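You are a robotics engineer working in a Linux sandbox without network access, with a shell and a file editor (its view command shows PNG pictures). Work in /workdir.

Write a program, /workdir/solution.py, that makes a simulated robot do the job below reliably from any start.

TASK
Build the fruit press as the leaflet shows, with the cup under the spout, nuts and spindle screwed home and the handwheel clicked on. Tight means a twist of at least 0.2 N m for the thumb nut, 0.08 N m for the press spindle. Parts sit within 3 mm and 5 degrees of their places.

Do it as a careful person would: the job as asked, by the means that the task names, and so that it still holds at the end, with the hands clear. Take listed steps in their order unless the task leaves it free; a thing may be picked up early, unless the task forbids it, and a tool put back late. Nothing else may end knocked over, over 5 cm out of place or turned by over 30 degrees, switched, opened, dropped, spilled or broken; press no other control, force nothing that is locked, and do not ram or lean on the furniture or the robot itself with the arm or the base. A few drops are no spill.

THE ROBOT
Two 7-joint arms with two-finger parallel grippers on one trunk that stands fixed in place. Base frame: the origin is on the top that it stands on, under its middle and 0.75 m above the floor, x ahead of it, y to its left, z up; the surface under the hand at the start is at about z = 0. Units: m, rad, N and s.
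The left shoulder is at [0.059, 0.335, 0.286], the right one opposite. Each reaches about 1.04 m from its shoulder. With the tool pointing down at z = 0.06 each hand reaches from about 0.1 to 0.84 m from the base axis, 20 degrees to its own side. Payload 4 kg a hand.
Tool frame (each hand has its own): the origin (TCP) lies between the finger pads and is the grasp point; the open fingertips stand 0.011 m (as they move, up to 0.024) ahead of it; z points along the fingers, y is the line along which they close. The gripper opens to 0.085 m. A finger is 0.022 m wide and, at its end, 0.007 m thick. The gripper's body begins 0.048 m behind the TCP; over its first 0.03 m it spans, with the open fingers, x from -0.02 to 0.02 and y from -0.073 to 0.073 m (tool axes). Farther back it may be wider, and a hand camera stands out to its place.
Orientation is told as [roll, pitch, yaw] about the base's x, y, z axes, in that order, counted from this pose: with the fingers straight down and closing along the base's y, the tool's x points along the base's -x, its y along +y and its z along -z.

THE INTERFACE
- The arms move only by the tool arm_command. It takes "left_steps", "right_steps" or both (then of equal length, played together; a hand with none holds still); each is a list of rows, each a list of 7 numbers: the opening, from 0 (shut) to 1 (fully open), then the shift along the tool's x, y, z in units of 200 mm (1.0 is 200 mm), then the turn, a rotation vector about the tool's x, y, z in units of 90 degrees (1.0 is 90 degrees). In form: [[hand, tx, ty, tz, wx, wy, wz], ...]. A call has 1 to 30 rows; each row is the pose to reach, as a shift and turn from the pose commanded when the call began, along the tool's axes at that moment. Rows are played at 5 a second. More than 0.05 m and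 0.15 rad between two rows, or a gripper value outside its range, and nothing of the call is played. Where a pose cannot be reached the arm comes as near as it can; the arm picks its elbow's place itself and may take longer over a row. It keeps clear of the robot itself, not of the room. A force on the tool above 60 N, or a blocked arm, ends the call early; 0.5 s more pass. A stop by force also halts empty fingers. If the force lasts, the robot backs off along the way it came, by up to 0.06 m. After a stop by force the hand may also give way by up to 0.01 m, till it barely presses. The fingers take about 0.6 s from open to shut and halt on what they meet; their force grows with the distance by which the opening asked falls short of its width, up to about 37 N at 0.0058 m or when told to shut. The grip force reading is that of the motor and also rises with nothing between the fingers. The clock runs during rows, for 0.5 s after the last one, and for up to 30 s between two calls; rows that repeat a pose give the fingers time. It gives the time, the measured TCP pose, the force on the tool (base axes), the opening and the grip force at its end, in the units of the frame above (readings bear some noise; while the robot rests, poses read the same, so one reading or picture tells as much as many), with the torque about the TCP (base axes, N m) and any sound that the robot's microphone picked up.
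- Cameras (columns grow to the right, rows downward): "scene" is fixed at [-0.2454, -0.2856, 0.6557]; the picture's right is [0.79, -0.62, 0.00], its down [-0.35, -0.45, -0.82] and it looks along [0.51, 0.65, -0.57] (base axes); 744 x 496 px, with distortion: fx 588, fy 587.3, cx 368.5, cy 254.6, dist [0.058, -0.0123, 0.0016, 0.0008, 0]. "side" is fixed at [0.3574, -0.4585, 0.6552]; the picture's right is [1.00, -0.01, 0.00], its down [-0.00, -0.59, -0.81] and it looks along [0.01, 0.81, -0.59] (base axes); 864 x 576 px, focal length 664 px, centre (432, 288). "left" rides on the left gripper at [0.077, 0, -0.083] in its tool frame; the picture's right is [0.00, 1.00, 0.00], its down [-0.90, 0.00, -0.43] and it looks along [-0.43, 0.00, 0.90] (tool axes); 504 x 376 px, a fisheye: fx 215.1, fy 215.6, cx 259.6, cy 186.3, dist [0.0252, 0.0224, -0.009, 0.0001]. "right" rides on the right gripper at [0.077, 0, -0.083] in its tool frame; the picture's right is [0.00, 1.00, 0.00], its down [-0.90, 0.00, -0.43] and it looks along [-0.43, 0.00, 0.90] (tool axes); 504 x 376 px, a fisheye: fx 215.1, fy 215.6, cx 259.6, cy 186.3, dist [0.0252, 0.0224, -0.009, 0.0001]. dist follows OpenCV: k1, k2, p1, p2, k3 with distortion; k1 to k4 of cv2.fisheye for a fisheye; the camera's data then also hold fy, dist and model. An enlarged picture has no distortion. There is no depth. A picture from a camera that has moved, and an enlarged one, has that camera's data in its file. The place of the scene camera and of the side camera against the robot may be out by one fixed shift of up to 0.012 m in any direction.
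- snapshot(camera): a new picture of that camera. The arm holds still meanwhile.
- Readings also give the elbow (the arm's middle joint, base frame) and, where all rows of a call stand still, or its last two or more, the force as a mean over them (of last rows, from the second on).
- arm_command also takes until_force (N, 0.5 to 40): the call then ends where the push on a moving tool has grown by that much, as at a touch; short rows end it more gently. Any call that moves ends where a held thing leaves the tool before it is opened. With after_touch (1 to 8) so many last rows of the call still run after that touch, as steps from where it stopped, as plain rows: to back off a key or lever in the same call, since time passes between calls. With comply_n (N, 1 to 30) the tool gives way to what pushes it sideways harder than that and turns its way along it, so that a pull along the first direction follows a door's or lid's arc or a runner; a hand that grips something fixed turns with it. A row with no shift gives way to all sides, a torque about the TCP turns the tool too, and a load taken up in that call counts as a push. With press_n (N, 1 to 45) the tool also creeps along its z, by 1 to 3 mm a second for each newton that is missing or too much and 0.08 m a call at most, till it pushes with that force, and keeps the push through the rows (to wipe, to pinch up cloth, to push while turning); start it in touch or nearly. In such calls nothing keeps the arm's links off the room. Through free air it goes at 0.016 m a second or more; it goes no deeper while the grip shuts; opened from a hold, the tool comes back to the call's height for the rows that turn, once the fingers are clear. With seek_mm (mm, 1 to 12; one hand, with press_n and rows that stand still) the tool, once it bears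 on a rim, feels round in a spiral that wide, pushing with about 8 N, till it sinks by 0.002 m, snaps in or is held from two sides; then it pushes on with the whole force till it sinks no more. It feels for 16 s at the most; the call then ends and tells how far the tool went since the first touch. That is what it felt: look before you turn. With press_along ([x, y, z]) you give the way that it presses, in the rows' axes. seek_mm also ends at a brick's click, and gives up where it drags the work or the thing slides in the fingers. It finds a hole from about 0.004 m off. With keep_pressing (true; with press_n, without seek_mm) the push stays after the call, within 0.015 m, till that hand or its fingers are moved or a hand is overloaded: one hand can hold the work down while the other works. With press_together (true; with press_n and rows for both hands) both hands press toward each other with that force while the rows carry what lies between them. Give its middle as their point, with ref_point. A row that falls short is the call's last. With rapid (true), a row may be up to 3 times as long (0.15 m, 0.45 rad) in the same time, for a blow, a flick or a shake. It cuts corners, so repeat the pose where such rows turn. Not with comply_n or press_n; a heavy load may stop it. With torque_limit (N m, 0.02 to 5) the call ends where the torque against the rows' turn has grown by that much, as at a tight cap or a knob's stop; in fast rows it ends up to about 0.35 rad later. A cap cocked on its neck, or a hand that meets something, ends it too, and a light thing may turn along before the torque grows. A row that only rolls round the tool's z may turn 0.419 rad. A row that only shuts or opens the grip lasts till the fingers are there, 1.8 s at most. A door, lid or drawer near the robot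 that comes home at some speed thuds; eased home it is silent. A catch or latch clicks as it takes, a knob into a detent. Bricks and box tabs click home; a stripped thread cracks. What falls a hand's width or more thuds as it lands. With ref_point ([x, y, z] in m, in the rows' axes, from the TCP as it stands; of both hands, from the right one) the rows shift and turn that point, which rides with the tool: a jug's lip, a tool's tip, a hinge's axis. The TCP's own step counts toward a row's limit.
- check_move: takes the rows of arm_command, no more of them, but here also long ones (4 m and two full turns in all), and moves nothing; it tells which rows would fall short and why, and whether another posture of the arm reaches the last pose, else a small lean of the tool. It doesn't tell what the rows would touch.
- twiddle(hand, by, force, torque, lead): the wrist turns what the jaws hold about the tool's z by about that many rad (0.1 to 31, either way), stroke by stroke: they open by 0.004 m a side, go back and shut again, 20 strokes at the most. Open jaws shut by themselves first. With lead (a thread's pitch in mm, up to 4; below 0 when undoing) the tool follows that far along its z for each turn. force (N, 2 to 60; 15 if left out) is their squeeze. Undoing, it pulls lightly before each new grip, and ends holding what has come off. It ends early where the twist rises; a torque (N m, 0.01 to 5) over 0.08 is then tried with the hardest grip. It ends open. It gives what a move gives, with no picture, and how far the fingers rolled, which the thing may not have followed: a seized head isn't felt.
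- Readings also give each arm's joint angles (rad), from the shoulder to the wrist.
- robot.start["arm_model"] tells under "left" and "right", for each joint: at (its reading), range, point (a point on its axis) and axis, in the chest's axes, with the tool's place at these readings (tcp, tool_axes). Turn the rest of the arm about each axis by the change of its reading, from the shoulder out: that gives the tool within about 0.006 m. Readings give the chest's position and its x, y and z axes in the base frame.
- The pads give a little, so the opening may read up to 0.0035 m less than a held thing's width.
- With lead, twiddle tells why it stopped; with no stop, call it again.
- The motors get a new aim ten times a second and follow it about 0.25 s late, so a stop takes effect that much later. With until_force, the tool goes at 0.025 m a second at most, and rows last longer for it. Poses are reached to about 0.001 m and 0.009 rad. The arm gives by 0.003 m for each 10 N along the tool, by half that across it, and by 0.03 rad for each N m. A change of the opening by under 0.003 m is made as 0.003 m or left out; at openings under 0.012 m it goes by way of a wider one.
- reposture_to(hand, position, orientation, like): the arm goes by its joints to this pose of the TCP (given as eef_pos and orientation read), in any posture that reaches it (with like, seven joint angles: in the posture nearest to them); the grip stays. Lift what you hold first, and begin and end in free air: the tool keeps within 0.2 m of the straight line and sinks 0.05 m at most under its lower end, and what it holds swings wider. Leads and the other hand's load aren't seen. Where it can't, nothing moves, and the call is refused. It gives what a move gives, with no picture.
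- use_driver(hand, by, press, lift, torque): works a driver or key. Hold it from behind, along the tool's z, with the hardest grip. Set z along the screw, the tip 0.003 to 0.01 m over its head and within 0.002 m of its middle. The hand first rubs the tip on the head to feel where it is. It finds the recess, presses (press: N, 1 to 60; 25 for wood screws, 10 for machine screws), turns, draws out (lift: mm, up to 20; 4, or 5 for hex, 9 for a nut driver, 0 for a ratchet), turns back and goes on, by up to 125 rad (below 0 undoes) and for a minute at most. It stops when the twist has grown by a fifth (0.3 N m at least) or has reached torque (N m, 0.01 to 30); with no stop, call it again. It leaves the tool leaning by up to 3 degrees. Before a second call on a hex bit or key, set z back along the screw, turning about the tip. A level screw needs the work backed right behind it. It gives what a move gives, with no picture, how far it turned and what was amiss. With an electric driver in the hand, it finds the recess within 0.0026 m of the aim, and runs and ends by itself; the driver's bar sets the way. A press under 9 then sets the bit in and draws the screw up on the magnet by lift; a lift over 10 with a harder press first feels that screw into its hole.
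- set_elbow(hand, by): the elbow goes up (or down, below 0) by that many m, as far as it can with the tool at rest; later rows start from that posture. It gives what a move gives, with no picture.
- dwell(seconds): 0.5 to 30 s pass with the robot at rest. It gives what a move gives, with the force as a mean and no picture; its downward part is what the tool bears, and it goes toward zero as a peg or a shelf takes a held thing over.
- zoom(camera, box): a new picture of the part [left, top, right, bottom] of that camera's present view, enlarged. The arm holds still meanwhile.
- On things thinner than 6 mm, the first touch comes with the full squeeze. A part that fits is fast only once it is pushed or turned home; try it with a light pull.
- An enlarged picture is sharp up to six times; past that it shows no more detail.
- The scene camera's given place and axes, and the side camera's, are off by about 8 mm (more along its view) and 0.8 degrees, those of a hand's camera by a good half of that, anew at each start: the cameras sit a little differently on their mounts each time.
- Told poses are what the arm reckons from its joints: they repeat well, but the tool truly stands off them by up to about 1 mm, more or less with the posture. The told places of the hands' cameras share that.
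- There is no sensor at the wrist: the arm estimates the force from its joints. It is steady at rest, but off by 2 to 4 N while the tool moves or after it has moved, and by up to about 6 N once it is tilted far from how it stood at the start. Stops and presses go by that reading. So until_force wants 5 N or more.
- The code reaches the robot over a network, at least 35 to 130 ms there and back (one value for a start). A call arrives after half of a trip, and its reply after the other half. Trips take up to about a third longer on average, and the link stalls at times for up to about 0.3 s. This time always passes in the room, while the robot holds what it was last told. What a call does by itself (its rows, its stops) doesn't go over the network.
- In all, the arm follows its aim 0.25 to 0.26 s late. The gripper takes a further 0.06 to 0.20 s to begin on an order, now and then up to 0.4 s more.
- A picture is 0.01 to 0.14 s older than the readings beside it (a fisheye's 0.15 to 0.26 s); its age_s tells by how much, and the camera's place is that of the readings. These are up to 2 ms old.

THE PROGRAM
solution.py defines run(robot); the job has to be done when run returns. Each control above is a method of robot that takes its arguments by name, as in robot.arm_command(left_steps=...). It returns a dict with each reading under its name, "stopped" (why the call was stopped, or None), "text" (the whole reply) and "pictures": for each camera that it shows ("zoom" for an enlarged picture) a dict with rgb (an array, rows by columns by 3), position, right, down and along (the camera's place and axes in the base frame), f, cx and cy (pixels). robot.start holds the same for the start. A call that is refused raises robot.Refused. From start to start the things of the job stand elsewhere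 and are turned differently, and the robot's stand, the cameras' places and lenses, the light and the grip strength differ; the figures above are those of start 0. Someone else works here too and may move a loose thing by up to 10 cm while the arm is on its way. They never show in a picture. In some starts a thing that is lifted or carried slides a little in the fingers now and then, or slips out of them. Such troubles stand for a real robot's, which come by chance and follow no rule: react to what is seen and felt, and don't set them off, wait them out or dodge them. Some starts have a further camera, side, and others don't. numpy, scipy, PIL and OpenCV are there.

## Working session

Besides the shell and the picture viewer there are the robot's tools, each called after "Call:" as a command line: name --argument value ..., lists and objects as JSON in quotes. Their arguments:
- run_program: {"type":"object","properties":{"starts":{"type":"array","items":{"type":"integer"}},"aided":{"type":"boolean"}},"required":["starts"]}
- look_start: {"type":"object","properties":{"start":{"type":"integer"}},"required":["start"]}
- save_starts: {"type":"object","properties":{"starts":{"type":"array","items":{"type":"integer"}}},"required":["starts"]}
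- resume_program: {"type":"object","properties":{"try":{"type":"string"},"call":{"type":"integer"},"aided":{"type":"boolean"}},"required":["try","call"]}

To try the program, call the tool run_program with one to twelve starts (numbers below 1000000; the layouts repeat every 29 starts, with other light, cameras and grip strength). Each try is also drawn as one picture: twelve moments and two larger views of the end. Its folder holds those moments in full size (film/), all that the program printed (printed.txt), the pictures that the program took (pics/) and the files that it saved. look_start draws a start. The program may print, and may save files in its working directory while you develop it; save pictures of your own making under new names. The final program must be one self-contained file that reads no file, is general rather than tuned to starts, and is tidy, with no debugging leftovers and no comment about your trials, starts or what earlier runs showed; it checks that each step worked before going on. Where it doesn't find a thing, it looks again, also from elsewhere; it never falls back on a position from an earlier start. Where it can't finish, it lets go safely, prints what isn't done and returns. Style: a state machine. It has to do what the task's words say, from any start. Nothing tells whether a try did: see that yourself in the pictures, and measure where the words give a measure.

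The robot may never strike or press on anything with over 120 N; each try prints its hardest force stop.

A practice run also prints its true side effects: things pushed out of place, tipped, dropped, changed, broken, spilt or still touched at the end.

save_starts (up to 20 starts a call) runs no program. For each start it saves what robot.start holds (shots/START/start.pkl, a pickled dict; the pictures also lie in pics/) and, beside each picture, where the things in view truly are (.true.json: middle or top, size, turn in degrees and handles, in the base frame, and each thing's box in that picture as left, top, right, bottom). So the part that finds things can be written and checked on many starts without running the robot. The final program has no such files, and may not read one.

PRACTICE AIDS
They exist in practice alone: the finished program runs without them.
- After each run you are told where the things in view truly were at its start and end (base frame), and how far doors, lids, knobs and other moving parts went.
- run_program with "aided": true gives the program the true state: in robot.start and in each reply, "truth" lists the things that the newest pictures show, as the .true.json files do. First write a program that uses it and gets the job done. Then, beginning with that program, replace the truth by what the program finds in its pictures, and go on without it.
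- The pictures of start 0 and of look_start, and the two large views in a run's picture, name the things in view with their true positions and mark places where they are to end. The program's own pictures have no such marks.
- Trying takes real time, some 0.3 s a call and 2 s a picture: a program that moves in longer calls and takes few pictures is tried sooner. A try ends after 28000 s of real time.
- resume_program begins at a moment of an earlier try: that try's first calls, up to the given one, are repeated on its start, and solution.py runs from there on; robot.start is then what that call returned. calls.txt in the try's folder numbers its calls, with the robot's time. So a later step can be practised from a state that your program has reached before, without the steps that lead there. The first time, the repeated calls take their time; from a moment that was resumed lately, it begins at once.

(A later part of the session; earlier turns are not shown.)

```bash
        return self.table.adopt(found)

    def measure(self, thing, doubt, reaches):
        """Looks at a thing and corrects its pose; returns whether it is there."""
        view, before = self.hand.look(thing.middle, thing.kind.shape.radius + reaches[0] + 8), thing.pose
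        options = []
        for change in [np.eye(4), *(thing.kind.lookalikes if reaches is COARSE else [])]:
            thing.pose = before @ change
            options.append((self.table.judge(thing, [view], doubt, reaches), thing.pose))
        merit, pose = max(options, key=lambda option: option[0])
        thing.pose = pose if merit > 0.8 * CONVINCING else before
        return merit > 0.8 * CONVINCING

    def measure_held(self, reaches):
        """Sees how the part sits in the fingers."""
        self.part.pose = self.hand.tool @ self.hold
        seen = self.measure(self.part, IN_HAND, reaches)
        self.hold = inv(self.hand.tool) @ self.part.pose
        return seen

    def measure_base(self, reaches):
        """Looks at where the step's part is to go, and moves all that is built by what the picture corrects."""
        base = self.base()
        if self.hand.held_width:
            self.part.pose = self.hand.tool @ self.hold
        view = self.hand.look(apply(base.pose @ self.step.place, (0, 0, 0)) * (1, 1, 0.5) + (0, 0, base.pose[2, 3] / 2 + 10), self.step.focus)
        pose, share = fit(base.kind.shape, base.pose, [view], (3, 3, 1, 0.1, 0.1, 1), reaches, self.table.around(base))
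        if share > CONVINCING:
            change = pose @ inv(base.pose)
            for thing in self.built():
                thing.pose = change @ thing.pose
        return share > CONVINCING

    def built(self):
        return self.table.all(STAND) + [step.part for step in self.steps if step.part]

    def base(self):
        return next(thing for thing in self.built() if thing.kind is self.step.base)

    def goal(self):
        """Where the held part is to come to rest."""
        return self.transfer.goal if self.place is None else self.base().pose @ self.place

    def lose(self, thing):
        self.table.things.remove(thing)
        self.lost.append(thing)
        return State.SEARCH

    def let_slip(self):
        self.hand.held_width, self.part.pose = None, self.hand.tool @ self.hold
        self.lose(self.part)

    # The states

    def survey(self):
        self.table.find_walls([self.hand.look(apply(self.hand.tool @ CAMERA_MOUNT, (0, 0, 100)), 110)])
        self.scan()
        if not self.discover(STAND, STAND.rests):
            raise Setback("the stand is not to be seen")
        for _ in range(2):
            self.discover(LEAFLET, LEAFLET.rests)
        self.table.map_clutter(sum(self.scans, []))
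        return State.CALIBRATE

    def calibrate(self):
        stand = self.table.all(STAND)[0]
        for side in ("right", "left"):
            hand, views, finger_views = self.use(side), [], []
            for yaw, distance, opening in ((60, 330, 85), (140, 410, 50), (220, 330, 20), (300, 410, 85)):
                hand.set_opening(opening)
                if self.face(apply(stand.pose, (15, 0, 60)), bearing(side, stand.pose) + yaw, distance, [side]):
                    views.append(hand.look(stand.middle, 150))
                finger_views.append(hand.look(apply(hand.tool, (11, 0, 0)), opening / 2 + 22))
            pose = calibrate(hand.lens, [], stand.kind.shape, stand.pose, views, (10, 8, 6, 4, 3))
            pose = calibrate(hand.lens, finger_views, stand.kind.shape, pose, views, (3, 2, 1.5, 1, 1, 0.7))
            if len(views) > 2:
                stand.pose = pose
        return State.TAKE_STOCK

    def take_stock(self):
        self.table.things = self.table.all(STAND)
        for _ in range(2):
            self.discover(LEAFLET, LEAFLET.rests)
        for kind in INVENTORY:
            if kind is STAVE and self.table.all(RACK):
                self.table.things.append(Thing(STAVE, self.table.all(RACK)[0].pose @ RACK_SLOTS[len(self.table.all(STAVE))]))
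            elif not self.discover(kind, kind.rests[:1]) and kind.pinches:
                self.lost.append(Thing(kind, self.table.all(STAND)[0].pose))
        self.table.map_clutter(sum(self.scans, []))
        return State.CHOOSE

    def choose(self):
        if self.lost:
            return State.SEARCH
        step = self.step = next((step for step in self.steps if not step.done), None)
        if step is None or step.attempts > ATTEMPTS:
            return State.FINISH
        goal = raised(self.base().pose @ step.place, step.perch)
        loose = [thing for thing in self.table.all(step.kind) if thing not in self.built()]
        step.part = step.part or next((thing for thing in loose if np.less(thing.distance_from(goal), (2.6, 4.5)).all()), None)
        if step.part and not step.perch:
            step.done = True
            print(f"{step.name}: in place")
            return State.CHOOSE
        step.attempts += 1
        if step.part:
            return State.SCREW if step.lead else State.PRESS
        if not loose:
            self.lost.append(Thing(step.kind, goal))
            return State.SEARCH
        for part in sorted(loose, key=lambda thing: (abs(thing.pose[2, 2]) > 0.9, norm(thing.middle - goal[:3, 3]))):
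            planner = Planner(self.table, part)
            direct = planner.direct(part.pose, goal)
            self.transfer = direct or planner.relay(part.pose, goal)
            if self.transfer:
                self.part, part.pose = part, self.transfer.source
                self.place = inv(self.base().pose) @ self.transfer.goal if direct else None
                return State.APPROACH
        raise Setback(f"no hand can take the {step.kind.name} to its place")

    def search(self):
        thing = self.lost[0]
        kind, point = thing.kind, np.r_[thing.middle[:2], 20]
        print(f"looking for the {kind.name}")
        views, found = [], []
        for yaw in (60, 180, 300):
            if self.face(point, bearing(self.hand.side, thing.pose) + yaw, 420, SHOULDERS):
                views.append(self.hand.look(point, 190))
        self.searched = views
        found = [match for rest in kind.rests for match in self.table.search(kind, rest, views, point, 220)]
        if not self.table.adopt(found):
            self.scan()
            self.discover(kind, kind.rests)
        self.lost.remove(thing)
        return State.CHOOSE

    def approach(self):
        hand, part = self.use(self.transfer.side), self.part
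        hand.set_opening(self.transfer.pinch.opening)
        ready = part.pose @ self.transfer.grip @ shift(z=-Planner.BACK_OFF)
        self.go(raised(ready, max(25, 125 - ready[2, 3])))
        if not self.measure(part, LEVEL if part.bottom < 4 else LOOSE, COARSE):
            return self.lose(part)
        return State.GRIP if np.less(part.distance_from(self.transfer.source), (6, 8)).all() else State.CHOOSE

    def grip(self):
        hand, part, pinch = self.hand, self.part, self.transfer.pinch
        ready = self.transfer.grip @ shift(z=-Planner.BACK_OFF)
        hand.home_in(part.pose @ ready)
        if not self.measure(part, LEVEL if part.bottom < 4 else LOOSE, FINE):
            hand.rise(50)
            return self.lose(part)
        hand.home_in(part.pose @ ready)
        hand.feel(hand.aim @ shift(z=Planner.BACK_OFF))
        if norm(hand.tool[:3, 3] - (part.pose @ self.transfer.grip)[:3, 3]) > 4:
            raise Setback(f"the fingers met something on their way round the {part.kind.name}")
        hand.set_opening(0)
        if not hand.holds(pinch.width):
            hand.set_opening(pinch.opening)
            raise Setback(f"the fingers did not close on the {part.kind.name}")
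        hand.held_width, self.hold = hand.gap, inv(hand.tool) @ part.pose
        hand.rise(35)
        return State.CARRY

    def carry(self):
        self.measure_held(COARSE[1:])
        self.go(raised(self.goal(), 25 if self.place is None else self.step.hover - self.step.perch + 30) @ inv(self.hold))
        return State.PUT_DOWN if self.place is None else State.SEAT

    def seat(self):
        hand, step = self.hand, self.step
        hover = step.hover - step.perch
        if not self.measure_base(COARSE[1:]):
            raise Setback(f"the {step.base.name} is not where it was")
        for _ in range(3):
            self.measure_held(COARSE[1:])
            hand.home_in(raised(self.goal(), hover) @ inv(self.hold))
            self.measure_base(FINE[1:])
            self.measure_held(FINE)
            hand.home_in(raised(self.goal(), hover) @ inv(self.hold))
            hand.feel(raised(hand.aim, -hover - 3), force=8, pace=3)
            short = (hand.tool @ self.hold)[2, 3] - self.goal()[2, 3]
            if short < 2.5:
                return State.CHECK
            hand.rise(hover - short + 5)
        raise Setback(f"the {step.name} does not go into its place")

    def put_down(self):
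        self.measure_held(COARSE[1:])
        self.hand.home_in(raised(self.goal(), 15) @ inv(self.hold))
        self.hand.feel(raised(self.hand.aim, -20), force=6, pace=2.5)
        return State.CHECK

    def check(self):
        self.part.pose = self.hand.tool @ self.hold
        self.hand.set_opening(self.transfer.pinch.opening)
        self.hand.rise(45)
        return State.CHOOSE if self.measure(self.part, LOOSE, COARSE[2:]) else self.lose(self.part)

    def screw(self):
        step, part = self.step, self.step.part
        pinch = part.kind.pinches[0]
        height = pinch.grip(0, pinch.reach)[2, 3]

        def over(side, lift=0.0):
            """The tool at the end of a stroke."""
            return shift(*part.middle[:2], part.bottom + height + lift) @ pointing(bearing(side, part.pose) + 90)

        options = [self.best_of([(0, over(side, 45))], [side], pinch.opening) for side in SHOULDERS]
        if not any(options):
            raise Setback(f"no hand reaches the {step.name}")
        _, side, joints = min(filter(None, options), key=lambda option: option[0])
        hand = self.use(side)
        hand.set_opening(pinch.opening)
        self.travel(joints, self.space())
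        self.measure_base(COARSE[2:])
        if not self.measure(part, LOOSE, COARSE[2:]):
            step.part = None
            return self.lose(part)
        hand.home_in(over(side, 22))
        self.measure(part, LOOSE, FINE)
        hand.home_in(over(side))
        tight = False
        for _ in range(int(2 * step.perch / step.lead) + 8):
            hand.play([over(side) @ turn("z", roll) for roll in (*np.linspace(0, -180, 9), -180)])
            tight = hand.call("twiddle", hand=side, by=np.pi, lead=step.lead, torque=step.torque)
            hand.opening = hand.gap
            self.measure(part, (0.3, 0.3, 3, 0.3, 0.3, 0.1), FINE)
            if tight:
                break
        hand.rise(45)
        self.measure_base(FINE)
        self.measure(part, LOOSE, FINE)
        if not tight or part.distance_from(self.base().pose @ step.place)[0] > 2.5:
            raise Setback(f"the {step.name} is not home and tight")
        step.done = True
        print(f"{step.name}: screwed home")
        return State.CHOOSE

    def press(self):
        step, part = self.step, self.step.part
        cap = apply(part.pose, (0, 0, 18 + fingertip(0)))
        best = self.best_of([(0, shift(*cap) @ shift(z=35) @ pointing(yaw)) for yaw in range(0, 360, 30)], SHOULDERS, 0)
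        if not best:
            raise Setback(f"no hand reaches the {step.name}")
        hand = self.use(best[1])
        self.travel(best[2], self.space())
        hand.set_opening(0)
        hand.home_in(frame(cap + (0, 0, 8), hand.aim[:3, :3]))
        hand.feel(raised(hand.aim, -14), force=8, pace=3)
        hand.play([hand.aim] * 12, press_n=min(30 + 3 * step.attempts, 45))
        clicked = bool(hand.reply.get("heard"))
        hand.rise(40)
        hand.set_opening(FULL_OPENING)
        self.measure_base(FINE)
        if not self.measure(part, LOOSE, COARSE[2:]):
            step.part = None
            return self.lose(part)
        if part.bottom - (self.base().pose @ step.place)[2, 3] > (2.5 if clicked else 1.0):
            raise Setback(f"the {step.name} has not clicked on")
        step.done = True
        print(f"{step.name}: clicked on")
        return State.CHOOSE

    def recover(self):
        if self.hand.held_width:
            self.transfer.goal, self.place = self.transfer.source, None
            self.hand.rise(20)
            return State.CARRY
        self.hand.rise(40)
        return State.CHOOSE if self.table.all(STAND) else State.SURVEY

    def finish(self):
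        for side in (self.hand.side, *SHOULDERS):
            self.park(side)
        return None
E
python3 - <<'E'
p='/workdir/src/g_search.py'; s=open(p).read()
s=s.replace("self.clutter = np.zeros(MAP_SIZE, np.float32)","self.clutter = np.full(MAP_SIZE, 260, np.float32)\n        self.clutter[:self.ROBOT_ROWS] = 0")
s=s.replace("ROBOT_STRIP, TALLEST = 130.0, 160","ROBOT_ROWS, TALLEST = int((140 - MAP_ORIGIN[0]) / MAP_CELL), 160")
s=s.replace("self.clutter[:cells_of(np.array([self.ROBOT_STRIP, 0]))[0]] = 0","self.clutter[:self.ROBOT_ROWS] = 0")
s=s.replace('''        self.corner = np.array([620.0, 400.0])
''','''        self.corner, self.wood = np.zeros(2), np.zeros(MAP_SIZE, int)
''')
s=s.replace('''        wood = sum(np.array([0, -1, 1])[on_map(view, 1 + view.tinted("wood"), 0)] for view in views) > 0
        cells = np.argwhere(cv2.morphologyEx(np.uint8(wood), cv2.MORPH_OPEN, np.ones((15, 15))))
''','''        self.wood += sum(np.array([0, -1, 1])[on_map(view, 1 + view.tinted("wood"), 0)] for view in views)
        cells = np.argwhere(cv2.morphologyEx(np.uint8(self.wood > 0), cv2.MORPH_OPEN, np.ones((15, 15))))
''')
s=s.replace("; thing.dbg = support[k, at]","")
s+='''
    def adopt(self, matches):
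        """Adds the best of some matches to the known things if it convinces; returns whether it does."""
        merit, thing = max(matches, key=lambda match: match[0], default=(0, None))
        if merit > CONVINCING:
            self.things.append(thing)
        return merit > CONVINCING
'''
s=s.replace("ON_TABLE = (8, 8, 0.5, 0.1, 0.1, 6)\n","ON_TABLE = (8, 8, 0.5, 0.1, 0.1, 6)\nCONVINCING = 0.52\n")
open(p,'w').write(s)
p='/workdir/src/i_builder.py'; s=open(p).read()
s=s.replace("CONVINCING, ATTEMPTS = 0.55, 10","ATTEMPTS = 10")
open(p,'w').write(s)
p='/workdir/src/e_space.py'; s=open(p).read()
s=s.replace("def __init__(self, heights, walls, postures):\n        self.walls, self.postures = walls, postures","def __init__(self, heights, corner, postures):\n        self.corner, self.postures = corner, postures")
s=s.replace("(self.walls[:, 2] - points[..., :2] @ self.walls[:, :2].T).min(-1)","(self.corner - points[..., :2]).min(-1)")
s=s.replace("(self.walls[:, 2] - spine[1:, :2] @ self.walls[:, :2].T - radii[1:, None]).min()","(self.corner - spine[1:, :2] - radii[1:, None]).min()")
open(p,'w').write(s)
p='/workdir/src/d_arms.py'; s=open(p).read()
s=s.replace('''def ball_joint(angles):''','''def bearing(side, pose):
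    """The direction of a place from an arm's shoulder."""
    x, y, _ = pose[:3, 3] - SHOULDERS[side]
    return np.degrees(np.arctan2(y, x))


def ball_joint(angles):''')
open(p,'w').write(s)
E
cat > src_run.py <<'E'

def run(robot):
    Builder(robot).run()
E
python3 build.py; cd dev; cat > p1.py <<'E'
from sv import *
from d2 import table
import time
for n in map(int,sys.argv[1:]):
    tb=table(n); steps=leaflet_steps(); built={STAND:tb.all(STAND)[0]}; done=[]; line=f'{n}:'
    for st in steps:
        goal=raised(built[st.base].pose@st.place,st.perch); t0=time.time()
        loose=[t for t in tb.all(st.kind) if t not in done]
        if not loose: line+=f' {st.name} MISSING'; break
        part=min(loose,key=lambda t:norm(t.middle-goal[:3,3])); pl=Planner(tb,part); tr=pl.direct(part.pose,goal); tag=''
        if not tr: tr=pl.relay(part.pose,goal); tag='RELAY'
        tilt=lambda P: round(np.degrees(np.arccos(min(1,-(P@tr.grip)[2,2]))))
        line+=f' {st.name[:3]} '+(f'{tag}{tr.side[0]}{tr.cost:.0f} w{tr.pinch.width:.0f} {tilt(tr.source)}/{tilt(tr.goal)}' if tr else 'NONE')+f' {time.time()-t0:.0f}s|'
        part.pose=built[st.base].pose@st.place; built[st.kind]=part; done.append(part)
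    print(line,flush=True)
E
export OMP_NUM_THREADS=1 OPENCV_FOR_THREADS_NUM=1; (python3 p1.py 0 1 2 3 4  > ../tmp/a.txt 2>&1 &  python3 p1.py 5 6 7 8 9 > ../tmp/b.txt 2>&1; wait); cat ../tmp/a.txt ../tmp/b.txt
```

```text
1674 lines
0: cup l1 w42 12/12 1s| pan l12 w4 24/24 1s| sta l4 w36 0/0 1s| sta l4 w36 0/0 1s| sta l1 w8 0/0 0s| sta l1 w8 0/0 0s| sta l1 w8 0/0 0s| sta l1 w8 0/0 0s| hoo l7 w12 0/0 1s| plu l0 w18 0/0 1s| yok l4 w30 12/12 0s| thu r1 w28 12/12 1s| thu l0 w28 0/0 1s| spi RELAYl20 w54 3/12 4s| han l1 w55 12/12 1s|
1: cup r0 w42 0/0 1s| pan r3 w4 24/24 1s| sta l4 w36 0/0 0s| sta l4 w36 0/0 0s| sta r1 w8 12/12 0s| sta l1 w8 0/0 0s| sta l0 w8 0/0 0s| sta l17 w8 24/24 1s| hoo r8 w12 0/0 2s| plu r0 w18 0/0 1s| yok l2 w30 12/12 0s| thu l10 w28 36/36 1s| thu l1 w28 0/0 1s| spi l11 w28 42/48 1s| han r2 w55 12/12 1s|
2: cup r1 w42 12/12 1s| pan l1 w4 0/0 0s| sta l4 w36 0/0 0s| sta l4 w36 0/0 0s| sta r0 w8 0/0 0s| sta l0 w8 0/0 0s| sta l0 w8 0/0 0s| sta l1 w8 0/0 0s| hoo r10 w12 0/0 3s| plu r0 w18 0/0 1s| yok l7 w30 0/0 1s| thu r0 w28 0/0 2s| thu r0 w28 0/0 2s| spi RELAYr15 w28 30/30 4s| han r0 w55 0/0 1s|
3: cup r0 w42 0/0 1s| pan r4 w4 24/24 1s| sta l4 w36 0/0 1s| sta l4 w36 0/0 0s| sta l45 w8 48/48 1s| sta l6 w8 12/12 1s| sta l5 w8 24/24 0s| sta l10 w8 0/0 0s| hoo r8 w12 0/0 2s| plu l1 w18 0/0 2s| yok l1 w30 12/12 0s| thu l1 w28 12/12 1s| thu r2 w28 12/12 1s| spi RELAYr27 w54 24/24 24s| han r0 w55 0/0 1s|
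4: cup r0 w42 0/0 1s| pan l1 w4 0/0 0s| sta r3 w36 0/0 0s| sta r3 w36 0/0 0s| sta l1 w8 0/0 0s| sta r2 w8 12/12 0s| sta r2 w8 12/12 0s| sta r3 w8 12/12 0s| hoo r10 w12 0/0 4s| plu r1 w18 12/12 3s| yok l1 w30 0/0 0s| thu l0 w28 0/0 1s| thu l5 w28 24/24 1s| spi RELAYl13 w28 6/6 5s| han r0 w55 0/0 1s|
5: cup r0 w42 0/0 1s| pan l1 w4 0/0 1s| sta l4 w36 0/0 0s| sta r4 w36 0/0 0s| sta l1 w8 0/0 0s| sta r1 w8 0/0 1s| sta r2 w8 0/0 1s| sta l1 w8 0/0 0s| hoo r9 w12 12/12 3s| plu r0 w18 0/0 1s| yok l0 w30 0/0 0s| thu r0 w28 0/0 1s| thu r0 w28 0/0 1s| spi l27 w28 30/60 1s| han r2 w55 12/12 1s|
6: cup r0 w42 0/0 1s| pan r4 w4 24/24 1s| sta r3 w36 0/0 0s| sta r3 w36 0/0 1s| sta l1 w8 0/0 0s| sta l0 w8 0/0 0s| sta l1 w8 0/0 0s| sta l1 w8 0/0 0s| hoo r8 w12 0/0 3s| plu l0 w18 0/0 1s| yok l2 w30 12/12 0s| thu l0 w28 0/0 1s| thu r0 w28 0/0 1s| spi RELAYl13 w28 18/18 4s| han r0 w55 0/0 1s|
7: cup r1 w42 12/12 1s| pan l1 w4 0/0 1s| sta l4 w36 0/0 1s| sta l4 w36 0/0 0s| sta l2 w8 12/12 0s| sta l0 w8 0/0 0s| sta l1 w8 12/12 0s| sta r31 w8 36/36 1s| hoo r9 w12 0/0 3s| plu l0 w18 0/0 1s| yok r1 w30 0/0 0s| thu r0 w28 0/0 1s| thu l1 w28 12/12 1s| spi l12 w28 30/60 1s| han r0 w55 0/0 1s|
8: cup l4 w42 24/24 1s| pan l1 w4 0/0 0s| sta r3 w36 0/0 1s| sta l4 w36 0/0 1s| sta r0 w8 0/0 0s| sta l2 w8 0/0 0s| sta r1 w8 0/0 0s| sta r0 w8 0/0 0s| hoo l8 w12 0/0 2s| plu r0 w18 0/0 1s| yok r1 w30 0/0 0s| thu r0 w28 0/0 1s| thu l2 w28 12/12 1s| spi r12 w28 30/60 1s| han l0 w55 0/0 1s|
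9: cup l1 w42 0/0 1s| pan r1 w4 0/0 1s| sta r30 w36 24/24 1s| sta NONE 21s| sta NONE 15s| sta NONE 12s| sta NONE 8s| sta NONE 15s| hoo r8 w12 0/0 2s| plu l0 w18 0/0 1s| yok l0 w30 0/0 0s| thu r1 w28 12/12 1s| thu r2 w28 12/12 1s| spi RELAYr21 w54 15/15 3s| han r2 w55 12/12 1s|
```

```bash
cd /workdir && ls && ls src dev runs | head -100 && cat build.py && cat src/a_geometry.py src/b_shapes.py
```

```text
__pycache__
build.py
core.py
dev
dev0.py
dev1.py
ex1.py
ex2.py
ex3.py
ex4.py
ex5.py
mont.py
pics
runs
shots
solution.py
src
src_run.py
start0
tmp
x0.py
x1.py
dev:
__pycache__
ba.py
c1.py
chk.py
d1.py
d2.py
f1.py
fix5.pkl
lay.py
m1.py
m2.py
m3.py
m4.py
m5.py
p1.py
s0.py
s1.py
s2.py
s3.py
s4.py
s5.py
s6.py
s7.py
s8.py
s9.py
sv.py
t1.py
t2.py
t3.py
vis0.py

runs:
002_start0
003_start5
004_start5
005_start5
006_start5
007_start5
008_start5
009_start5
010_start5
011_start5
012_start5
013_start5
014_start5
015_start5
016_start34
017_start34
018_start34
019_start34
020_start34
021_start34
022_start34
023_start11
023_start12
023_start3
023_start8
024_start0
024_start1
024_start10
024_start11
024_start2
024_start3
024_start4
024_start5
024_start6
024_start7
024_start8
024_start9
025_start12
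025_start13
025_start14
025_start15
025_start16
025_start17
025_start18
025_start19
025_start9

src:
a_geometry.py
b_shapes.py
c_vision.py
d_arms.py
e_space.py
f_parts.py
g_search.py
h_plan.py
i_builder.py
import glob,sys
src=''.join(open(f).read() for f in sorted(glob.glob('/workdir/src/*.py')))
open('/workdir/core.py','w').write(src)
extra=''.join('\n'+open(f).read() for f in sys.argv[1:])
open('/workdir/solution.py','w').write(src.rstrip('\n')+'\n'+extra)
print(len(src.splitlines()),'lines')
"""Builds the fruit press.

The hand cameras survey the table and find every part by its edges. A state machine then takes the
parts in the leaflet's order: look, grip, carry, fit, check. Lengths are in mm and poses are 4 x 4
matrices in the base frame; angles are in degrees, except for joints and rotation vectors (rad).
"""
import functools
from dataclasses import dataclass, field, replace
from enum import Enum, auto

import cv2
import numpy as np
from scipy import ndimage
from scipy.spatial.transform import Rotation

# ------------------------------------------------------------------------------------- geometry

inv = np.linalg.inv
norm = np.linalg.norm


def frame(position=(0, 0, 0), axes=np.eye(3)):
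    pose = np.eye(4)
    pose[:3, :3], pose[:3, 3] = axes, position
    return pose


def shift(x=0.0, y=0.0, z=0.0):
    return frame((x, y, z))


def turn(axis, degrees):
    c, s = np.cos(np.radians(degrees)), np.sin(np.radians(degrees))
    i, j = {"x": (1, 2), "y": (2, 0), "z": (0, 1)}[axis]
    pose = np.eye(4)
    pose[i, i], pose[i, j], pose[j, i], pose[j, j] = c, -s, s, c
    return pose


def flat(x, y, yaw, z=0.0):
    return shift(x, y, z) @ turn("z", yaw)


def twist(vector):
    """The pose for a shift and a rotation vector."""
    return frame(vector[:3], Rotation.from_rotvec(vector[3:]).as_matrix())


def untwist(pose):
    return np.r_[pose[:3, 3], Rotation.from_matrix(pose[:3, :3]).as_rotvec()]


def apply(pose, points):
    return np.asarray(points) @ pose[:3, :3].T + pose[:3, 3]


def raised(pose, height):
    return shift(z=height) @ pose


def yaw_of(pose):
    return np.degrees(np.arctan2(pose[1, 0], pose[0, 0]))


def angle_between(a, b):
    return np.degrees(np.arctan2(norm(np.cross(a, b)), np.dot(a, b)))


def wrap(angle, period=360.0):
    return (angle + period / 2) % period - period / 2


def polygon(sides, radius, start=0.0):
    angles = np.radians(start) + 2 * np.pi * np.arange(sides) / sides
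    return radius * np.c_[np.cos(angles), np.sin(angles)]


def hexagon(apothem):
    return polygon(6, apothem / np.cos(np.pi / 6))


def rectangle(x0, x1, y0, y1):
    return np.array([[x0, y0], [x1, y0], [x1, y1], [x0, y1]], float)


def spun(corners, degrees):
    return np.asarray(corners) @ turn("z", degrees)[:2, :2].T


def distance_to_segment(points, a, b):
    share = np.clip((points - a) @ (b - a) / ((b - a) @ (b - a)), 0, 1)
    return norm(points - a - share[..., None] * (b - a), axis=-1)


# --------------------------------------------------------------------------------------- shapes


class Shape:
    """A thing's sharp edges, round sides and convex solids, in its own frame."""

    SPACING = 3.0

    def __init__(self):
        self.edges = np.empty((0, 6))
        self.rounds = []
        self.solids = []

    def line(self, a, b):
        a, b = np.array(a, float), np.array(b, float)
        count = int(np.clip(norm(b - a) / self.SPACING, 2, 30))
        share = np.arange(1, count + 1)[:, None] / (count + 1)
        along = np.tile((b - a) / norm(b - a), (count, 1))
        self.edges = np.r_[self.edges, np.c_[a + share * (b - a), along]]
        return self

    def path(self, corners, z):
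        for a, b in zip(corners, corners[1:]):
            self.line((*a, z), (*b, z))
        return self

    def outline(self, corners, z):
        return self.path([*corners, corners[0]], z)

    def ring(self, radius, z, at=(0, 0), span=(0, 360)):
        count = int(np.clip(np.radians(span[1] - span[0]) * radius / self.SPACING, 24, 90))
        angles = np.radians(np.interp(np.arange(count) + 0.5, (0, count), span))
        c, s = np.cos(angles), np.sin(angles)
        self.edges = np.r_[self.edges, np.c_[at[0] + radius * c, at[1] + radius * s, z + 0 * c, -s, c, 0 * c]]
        return self

    def prism(self, corners, z0, z1):
        corners = np.array(corners, float)
        normals = (np.roll(corners, -1, 0) - corners)[:, ::-1] * (1, -1)
        normals /= norm(normals, axis=1)[:, None] * np.sign((normals * (corners - corners.mean(0))).sum())
        planes = np.r_[np.c_[normals, 0 * normals[:, 0], (normals * corners).sum(1)], [[0, 0, 1, z1], [0, 0, -1, -z0]]]
        vertices = np.array([(*corner, z) for z in (z0, z1) for corner in corners])
        self.solids.append((vertices, planes))
        return self

    def block(self, corners, z0, z1):
        """A prism with the edges of both its faces."""
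        return self.prism(corners, z0, z1).outline(corners, z0).outline(corners, z1)

    def sides(self, radius, z0, z1, at=(0, 0)):
        self.rounds.append((radius, z0, z1, np.array(at, float)))
        return self

    def rod(self, radius, z0, z1, at=(0, 0)):
        return self.sides(radius, z0, z1, at).prism(polygon(24, radius) + at, z0, z1)

    def wall(self, inner, outer, z0, z1):
        """The solid between two outlines with equally many corners."""
        for k in range(len(inner)):
            self.prism([inner[k - 1], outer[k - 1], outer[k], inner[k]], z0, z1)
        return self

    def points(self, eye):
        """Edge points with their directions, the outlines of round sides as seen from the eye included."""
        found = [self.edges]
        for radius, z0, z1, at in self.rounds:
            count = int(np.clip((z1 - z0) / 2, 4, 14))
            towards = eye[:2] - at
            spread = np.arccos(min(radius / (norm(towards) + 1e-6), 1))
            for angle in np.arctan2(towards[1], towards[0]) + np.array([-spread, spread]):
                rows = np.tile([*(at + radius * np.array([np.cos(angle), np.sin(angle)])), 0, 0, 0, 1.0], (count, 1))
                rows[:, 2] = np.linspace(z0, z1, count + 2)[1:-1]
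                found.append(rows)
        found = np.concatenate(found)
        return found[:, :3], found[:, 3:]

    def visible(self, eye, most):
        """An even choice of the edge points that the eye sees."""
        points, along = self.points(eye)
        chosen = np.arange(0, len(points), len(points) // (3 * most) + 1)
        chosen = chosen[~self.hides(points[chosen], eye, -0.5)]
        chosen = chosen[np.linspace(0, len(chosen) - 1, min(most, len(chosen))).astype(int)]
        return points[chosen], along[chosen]

    def hides(self, points, eye, margin):
        """Which points a solid, grown by the margin, hides from the eye."""
        planes, firsts = self.faces
        outside = planes[:, :3] @ points.T - planes[:, 3:] - margin
        rate = planes[:, :3] @ (eye - points).T
        crossing = -outside / np.where(abs(rate) < 1e-9, 1e-9, rate)
        enters = np.maximum.reduceat(np.where(rate < 0, crossing, 0), firsts).clip(0)
        return (enters < np.minimum.reduceat(np.where(rate >= 0, crossing, 1), firsts)).any(0)

    def distances(self, points):
        """About how far each point is outside the solids."""
        planes, firsts = self.faces
        return np.maximum.reduceat(planes[:, :3] @ points.T - planes[:, 3:], firsts).min(0)

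    def faces(self):
        """The planes of all solids, and where those of each solid begin."""
        planes = [planes for _, planes in self.solids]
        return np.concatenate(planes), np.cumsum([0, *map(len, planes)])[:-1]

    def vertices(self):
        return np.concatenate([vertices for vertices, _ in self.solids])

    def skin(self):
        """Points all over the solids' surfaces."""
        found = [self.vertices]
        for vertices, planes in self.solids:
            ticks = [np.linspace(low, high, int((high - low) / 7) + 2) for low, high in zip(vertices.min(0), vertices.max(0))]
            grid = np.stack(np.meshgrid(*ticks), -1).reshape(-1, 3)
            depth = (planes[:, 3] - grid @ planes[:, :3].T).min(1)
            found.append(grid[(depth > -0.01) & (depth < 3)])
        return np.concatenate(found)

    def centre(self):
        return (self.vertices.min(0) + self.vertices.max(0)) / 2

    def radius(self):
        return norm(self.vertices - self.centre, axis=1).max()


POST_Y, POST_TOP, STUD_TOP, PLATFORM, SEAT_X = 83.0, 165.0, 201.0, 60.0, 96.0
STAVE_RADIUS, STAVE_LENGTH = 39.5, 70.0
RACK_SLOTS = [shift(x, y, 12) for x in (-36, 36) for y in (-40, 0, 40)]


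def stand_shape():
    """x points from the platform's middle to the cup's seat."""
    shape = Shape().prism(rectangle(-69, 69, -99, 99), 0, 11).prism(rectangle(0, 129, -32, 32), 0, 11)
    for z in (2, 10):
        shape.path([(-70, -88), (-70, 88)], z).path([(130, -21), (130, 21)], z)
        for side in (1, -1):
            for a, b in (((-58, 100), (58, 100)), ((70, 88), (70, 36)), ((73, 33), (118, 33))):
                shape.path(np.array([a, b]) * (1, side), z)
    for at in ((0, POST_Y), (0, -POST_Y)):
        shape.rod(7, 30, POST_TOP, at).ring(7, POST_TOP, at).rod(4, POST_TOP, STUD_TOP - 1, at).ring(3.1, STUD_TOP, at)
    shape.ring(69.5, PLATFORM - 2).prism(polygon(36, 69.5), 50, PLATFORM - 2)
    return shape.ring(25, 15, (SEAT_X, 0)).ring(22.4, 15, (SEAT_X, 0))


def cup_shape():
    shape = Shape().ring(21, 38.6).ring(18.7, 38.6).ring(21, 0).sides(21, 0, 38.6)
    return shape.prism(polygon(24, 21), 0, 38.6)


def pan_shape():
    """x points along the spout."""
    shape = Shape().ring(62, 23, span=(14, 346)).ring(58.5, 23, span=(14, 346)).ring(62, 0, span=(20, 340))
    shape.outline(hexagon(33.6), 16).prism(hexagon(33.6), 0, 16).prism(polygon(24, 62), 0, 4)
    for k in range(6):
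        shape.path(spun([(48.2, -12), (48.2, 12)], 30 + 60 * k), 18)
        shape.outline(spun([(39, 0), (48.6, -6), (48.6, 6)], 60 * k), 16)
    for k in range(1, 24):
        shape.prism(spun(rectangle(58.5, 61.4, -8.2, 8.2), 15 * k), 0, 23)
    for side in (1, -1):
        shape.path([(64, 11.8 * side), (86, 11.8 * side), (86, 9 * side), (64, 9 * side)], 13.7)
    return shape.prism(rectangle(58, 86, -11.8, 11.8), 0, 13.7)


def stave_shape():
    corners = rectangle(-18, 18, -4, 4)
    shape = Shape().block(corners, 0, STAVE_LENGTH)
    for corner in corners:
        shape.line((*corner, 0), (*corner, STAVE_LENGTH))
    return shape


def hoop_shape():
    """x points to a corner."""
    shape = Shape().outline(hexagon(48.5), 16).outline(hexagon(36.5), 16).outline(hexagon(48.5), 0)
    return shape.wall(hexagon(36.5), hexagon(48.5), 0, 16)


def plunger_shape():
    return Shape().ring(34, 12).ring(34, 2).rod(34, 0, 12).rod(9, 14, 77).ring(7.8, 78)


def yoke_shape():
    shape = Shape().block(rectangle(-99, 99, -15, 15), 0, 16).ring(13, 20).ring(6.75, 20).rod(13, 16, 20)
    return shape.ring(4.7, 16, (POST_Y, 0)).ring(4.7, 16, (-POST_Y, 0))


def collar_shape(outer, inner, height):
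    return Shape().ring(outer, height).ring(inner, height).ring(outer, 0).rod(outer, 0, height)


def spindle_shape():
    """From the tip up: thread, head and the handwheel's pin."""
    shape = Shape().rod(5.3, 1.5, 26).rod(14, 26, 41).rod(5, 41, 53)
    return shape.ring(3.8, 0).ring(14, 26).ring(14, 41).ring(3.7, 54)


def wheel_shape():
    return Shape().ring(27.3, 14).ring(27.3, 0).ring(12, 16).prism(polygon(24, 27.3), 0, 14).prism(polygon(12, 11), 14, 18)


def rack_shape():
    shape = Shape().block(rectangle(-64.5, 64.5, -54.5, 54.5), 0, 12)
    for slot in RACK_SLOTS:
        corners = rectangle(-22, 22, -6.5, 6.5) + slot[:2, 3]
        shape.prism(corners, 12, 22).path(corners[:2], 22).path(corners[2:], 22)
    return shape


def leaflet_shape():
    """A leaning board; x points from the middle of its lower edge to its back."""
    shape, rise = Shape(), np.array([0.5, 0, 0.866])
    corners = [np.array([0, y, 2.0]) + length * rise for y, length in ((-212, 0), (212, 0), (212, 300), (-212, 300))]
    for a, b in zip(corners, np.roll(corners, 1, 0)):
        shape.line(a, b)
    for length in range(0, 300, 15):
        shape.prism(rectangle((length + 1) * rise[0], 165, -211, 211), length * rise[2], (length + 15) * rise[2])
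    return shape


def fingertip(gap):
    """How far the fingertips stand ahead of the TCP."""
    return np.sqrt(58.0**2 - (gap / 2 - 6) ** 2) - 34


@functools.lru_cache(maxsize=None)
def gripper_shape(gap):
    """The hand in the tool frame; its edges are those of the light strip on each finger pad."""
    shape, tip, half = Shape(), fingertip(gap), gap / 2
    for side in (1, -1):
        for start, end, width, outer in ((0, 6, 11, 8), (6, 28, 11, 13), (28, 38, 11, 20), (38, 44, 13, 26), (44, 52, 18, 34), (52, 66, 20, 48)):
            shape.prism(rectangle(-width, width, half, min(half + outer, 75)) * (1, side), tip - end, tip - start)
        for y in (half + 1.6, half + 6.65):
            shape.line((11, side * y, tip - 36.6), (11, side * y, tip - 2.6))
        for z in (tip - 36.6, tip - 2.6):
            shape.line((11, side * (half + 1.6), z), (11, side * (half + 6.65), z))
    knuckles = min(half + 64, 75)
    shape.prism(rectangle(-20, 20, -knuckles, knuckles), -93, -48).prism(polygon(12, 44), -170, -80)
    shape.prism(rectangle(-56, -30, -18, 18), -118, -80).prism(rectangle(30, 80, -46, 46), -170, -135)
    return shape


CAMERA_BODY = Shape().prism(rectangle(66, 102, -16, 16), -114, -79).prism(rectangle(38, 70, -16, 16), -130, -100)
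```

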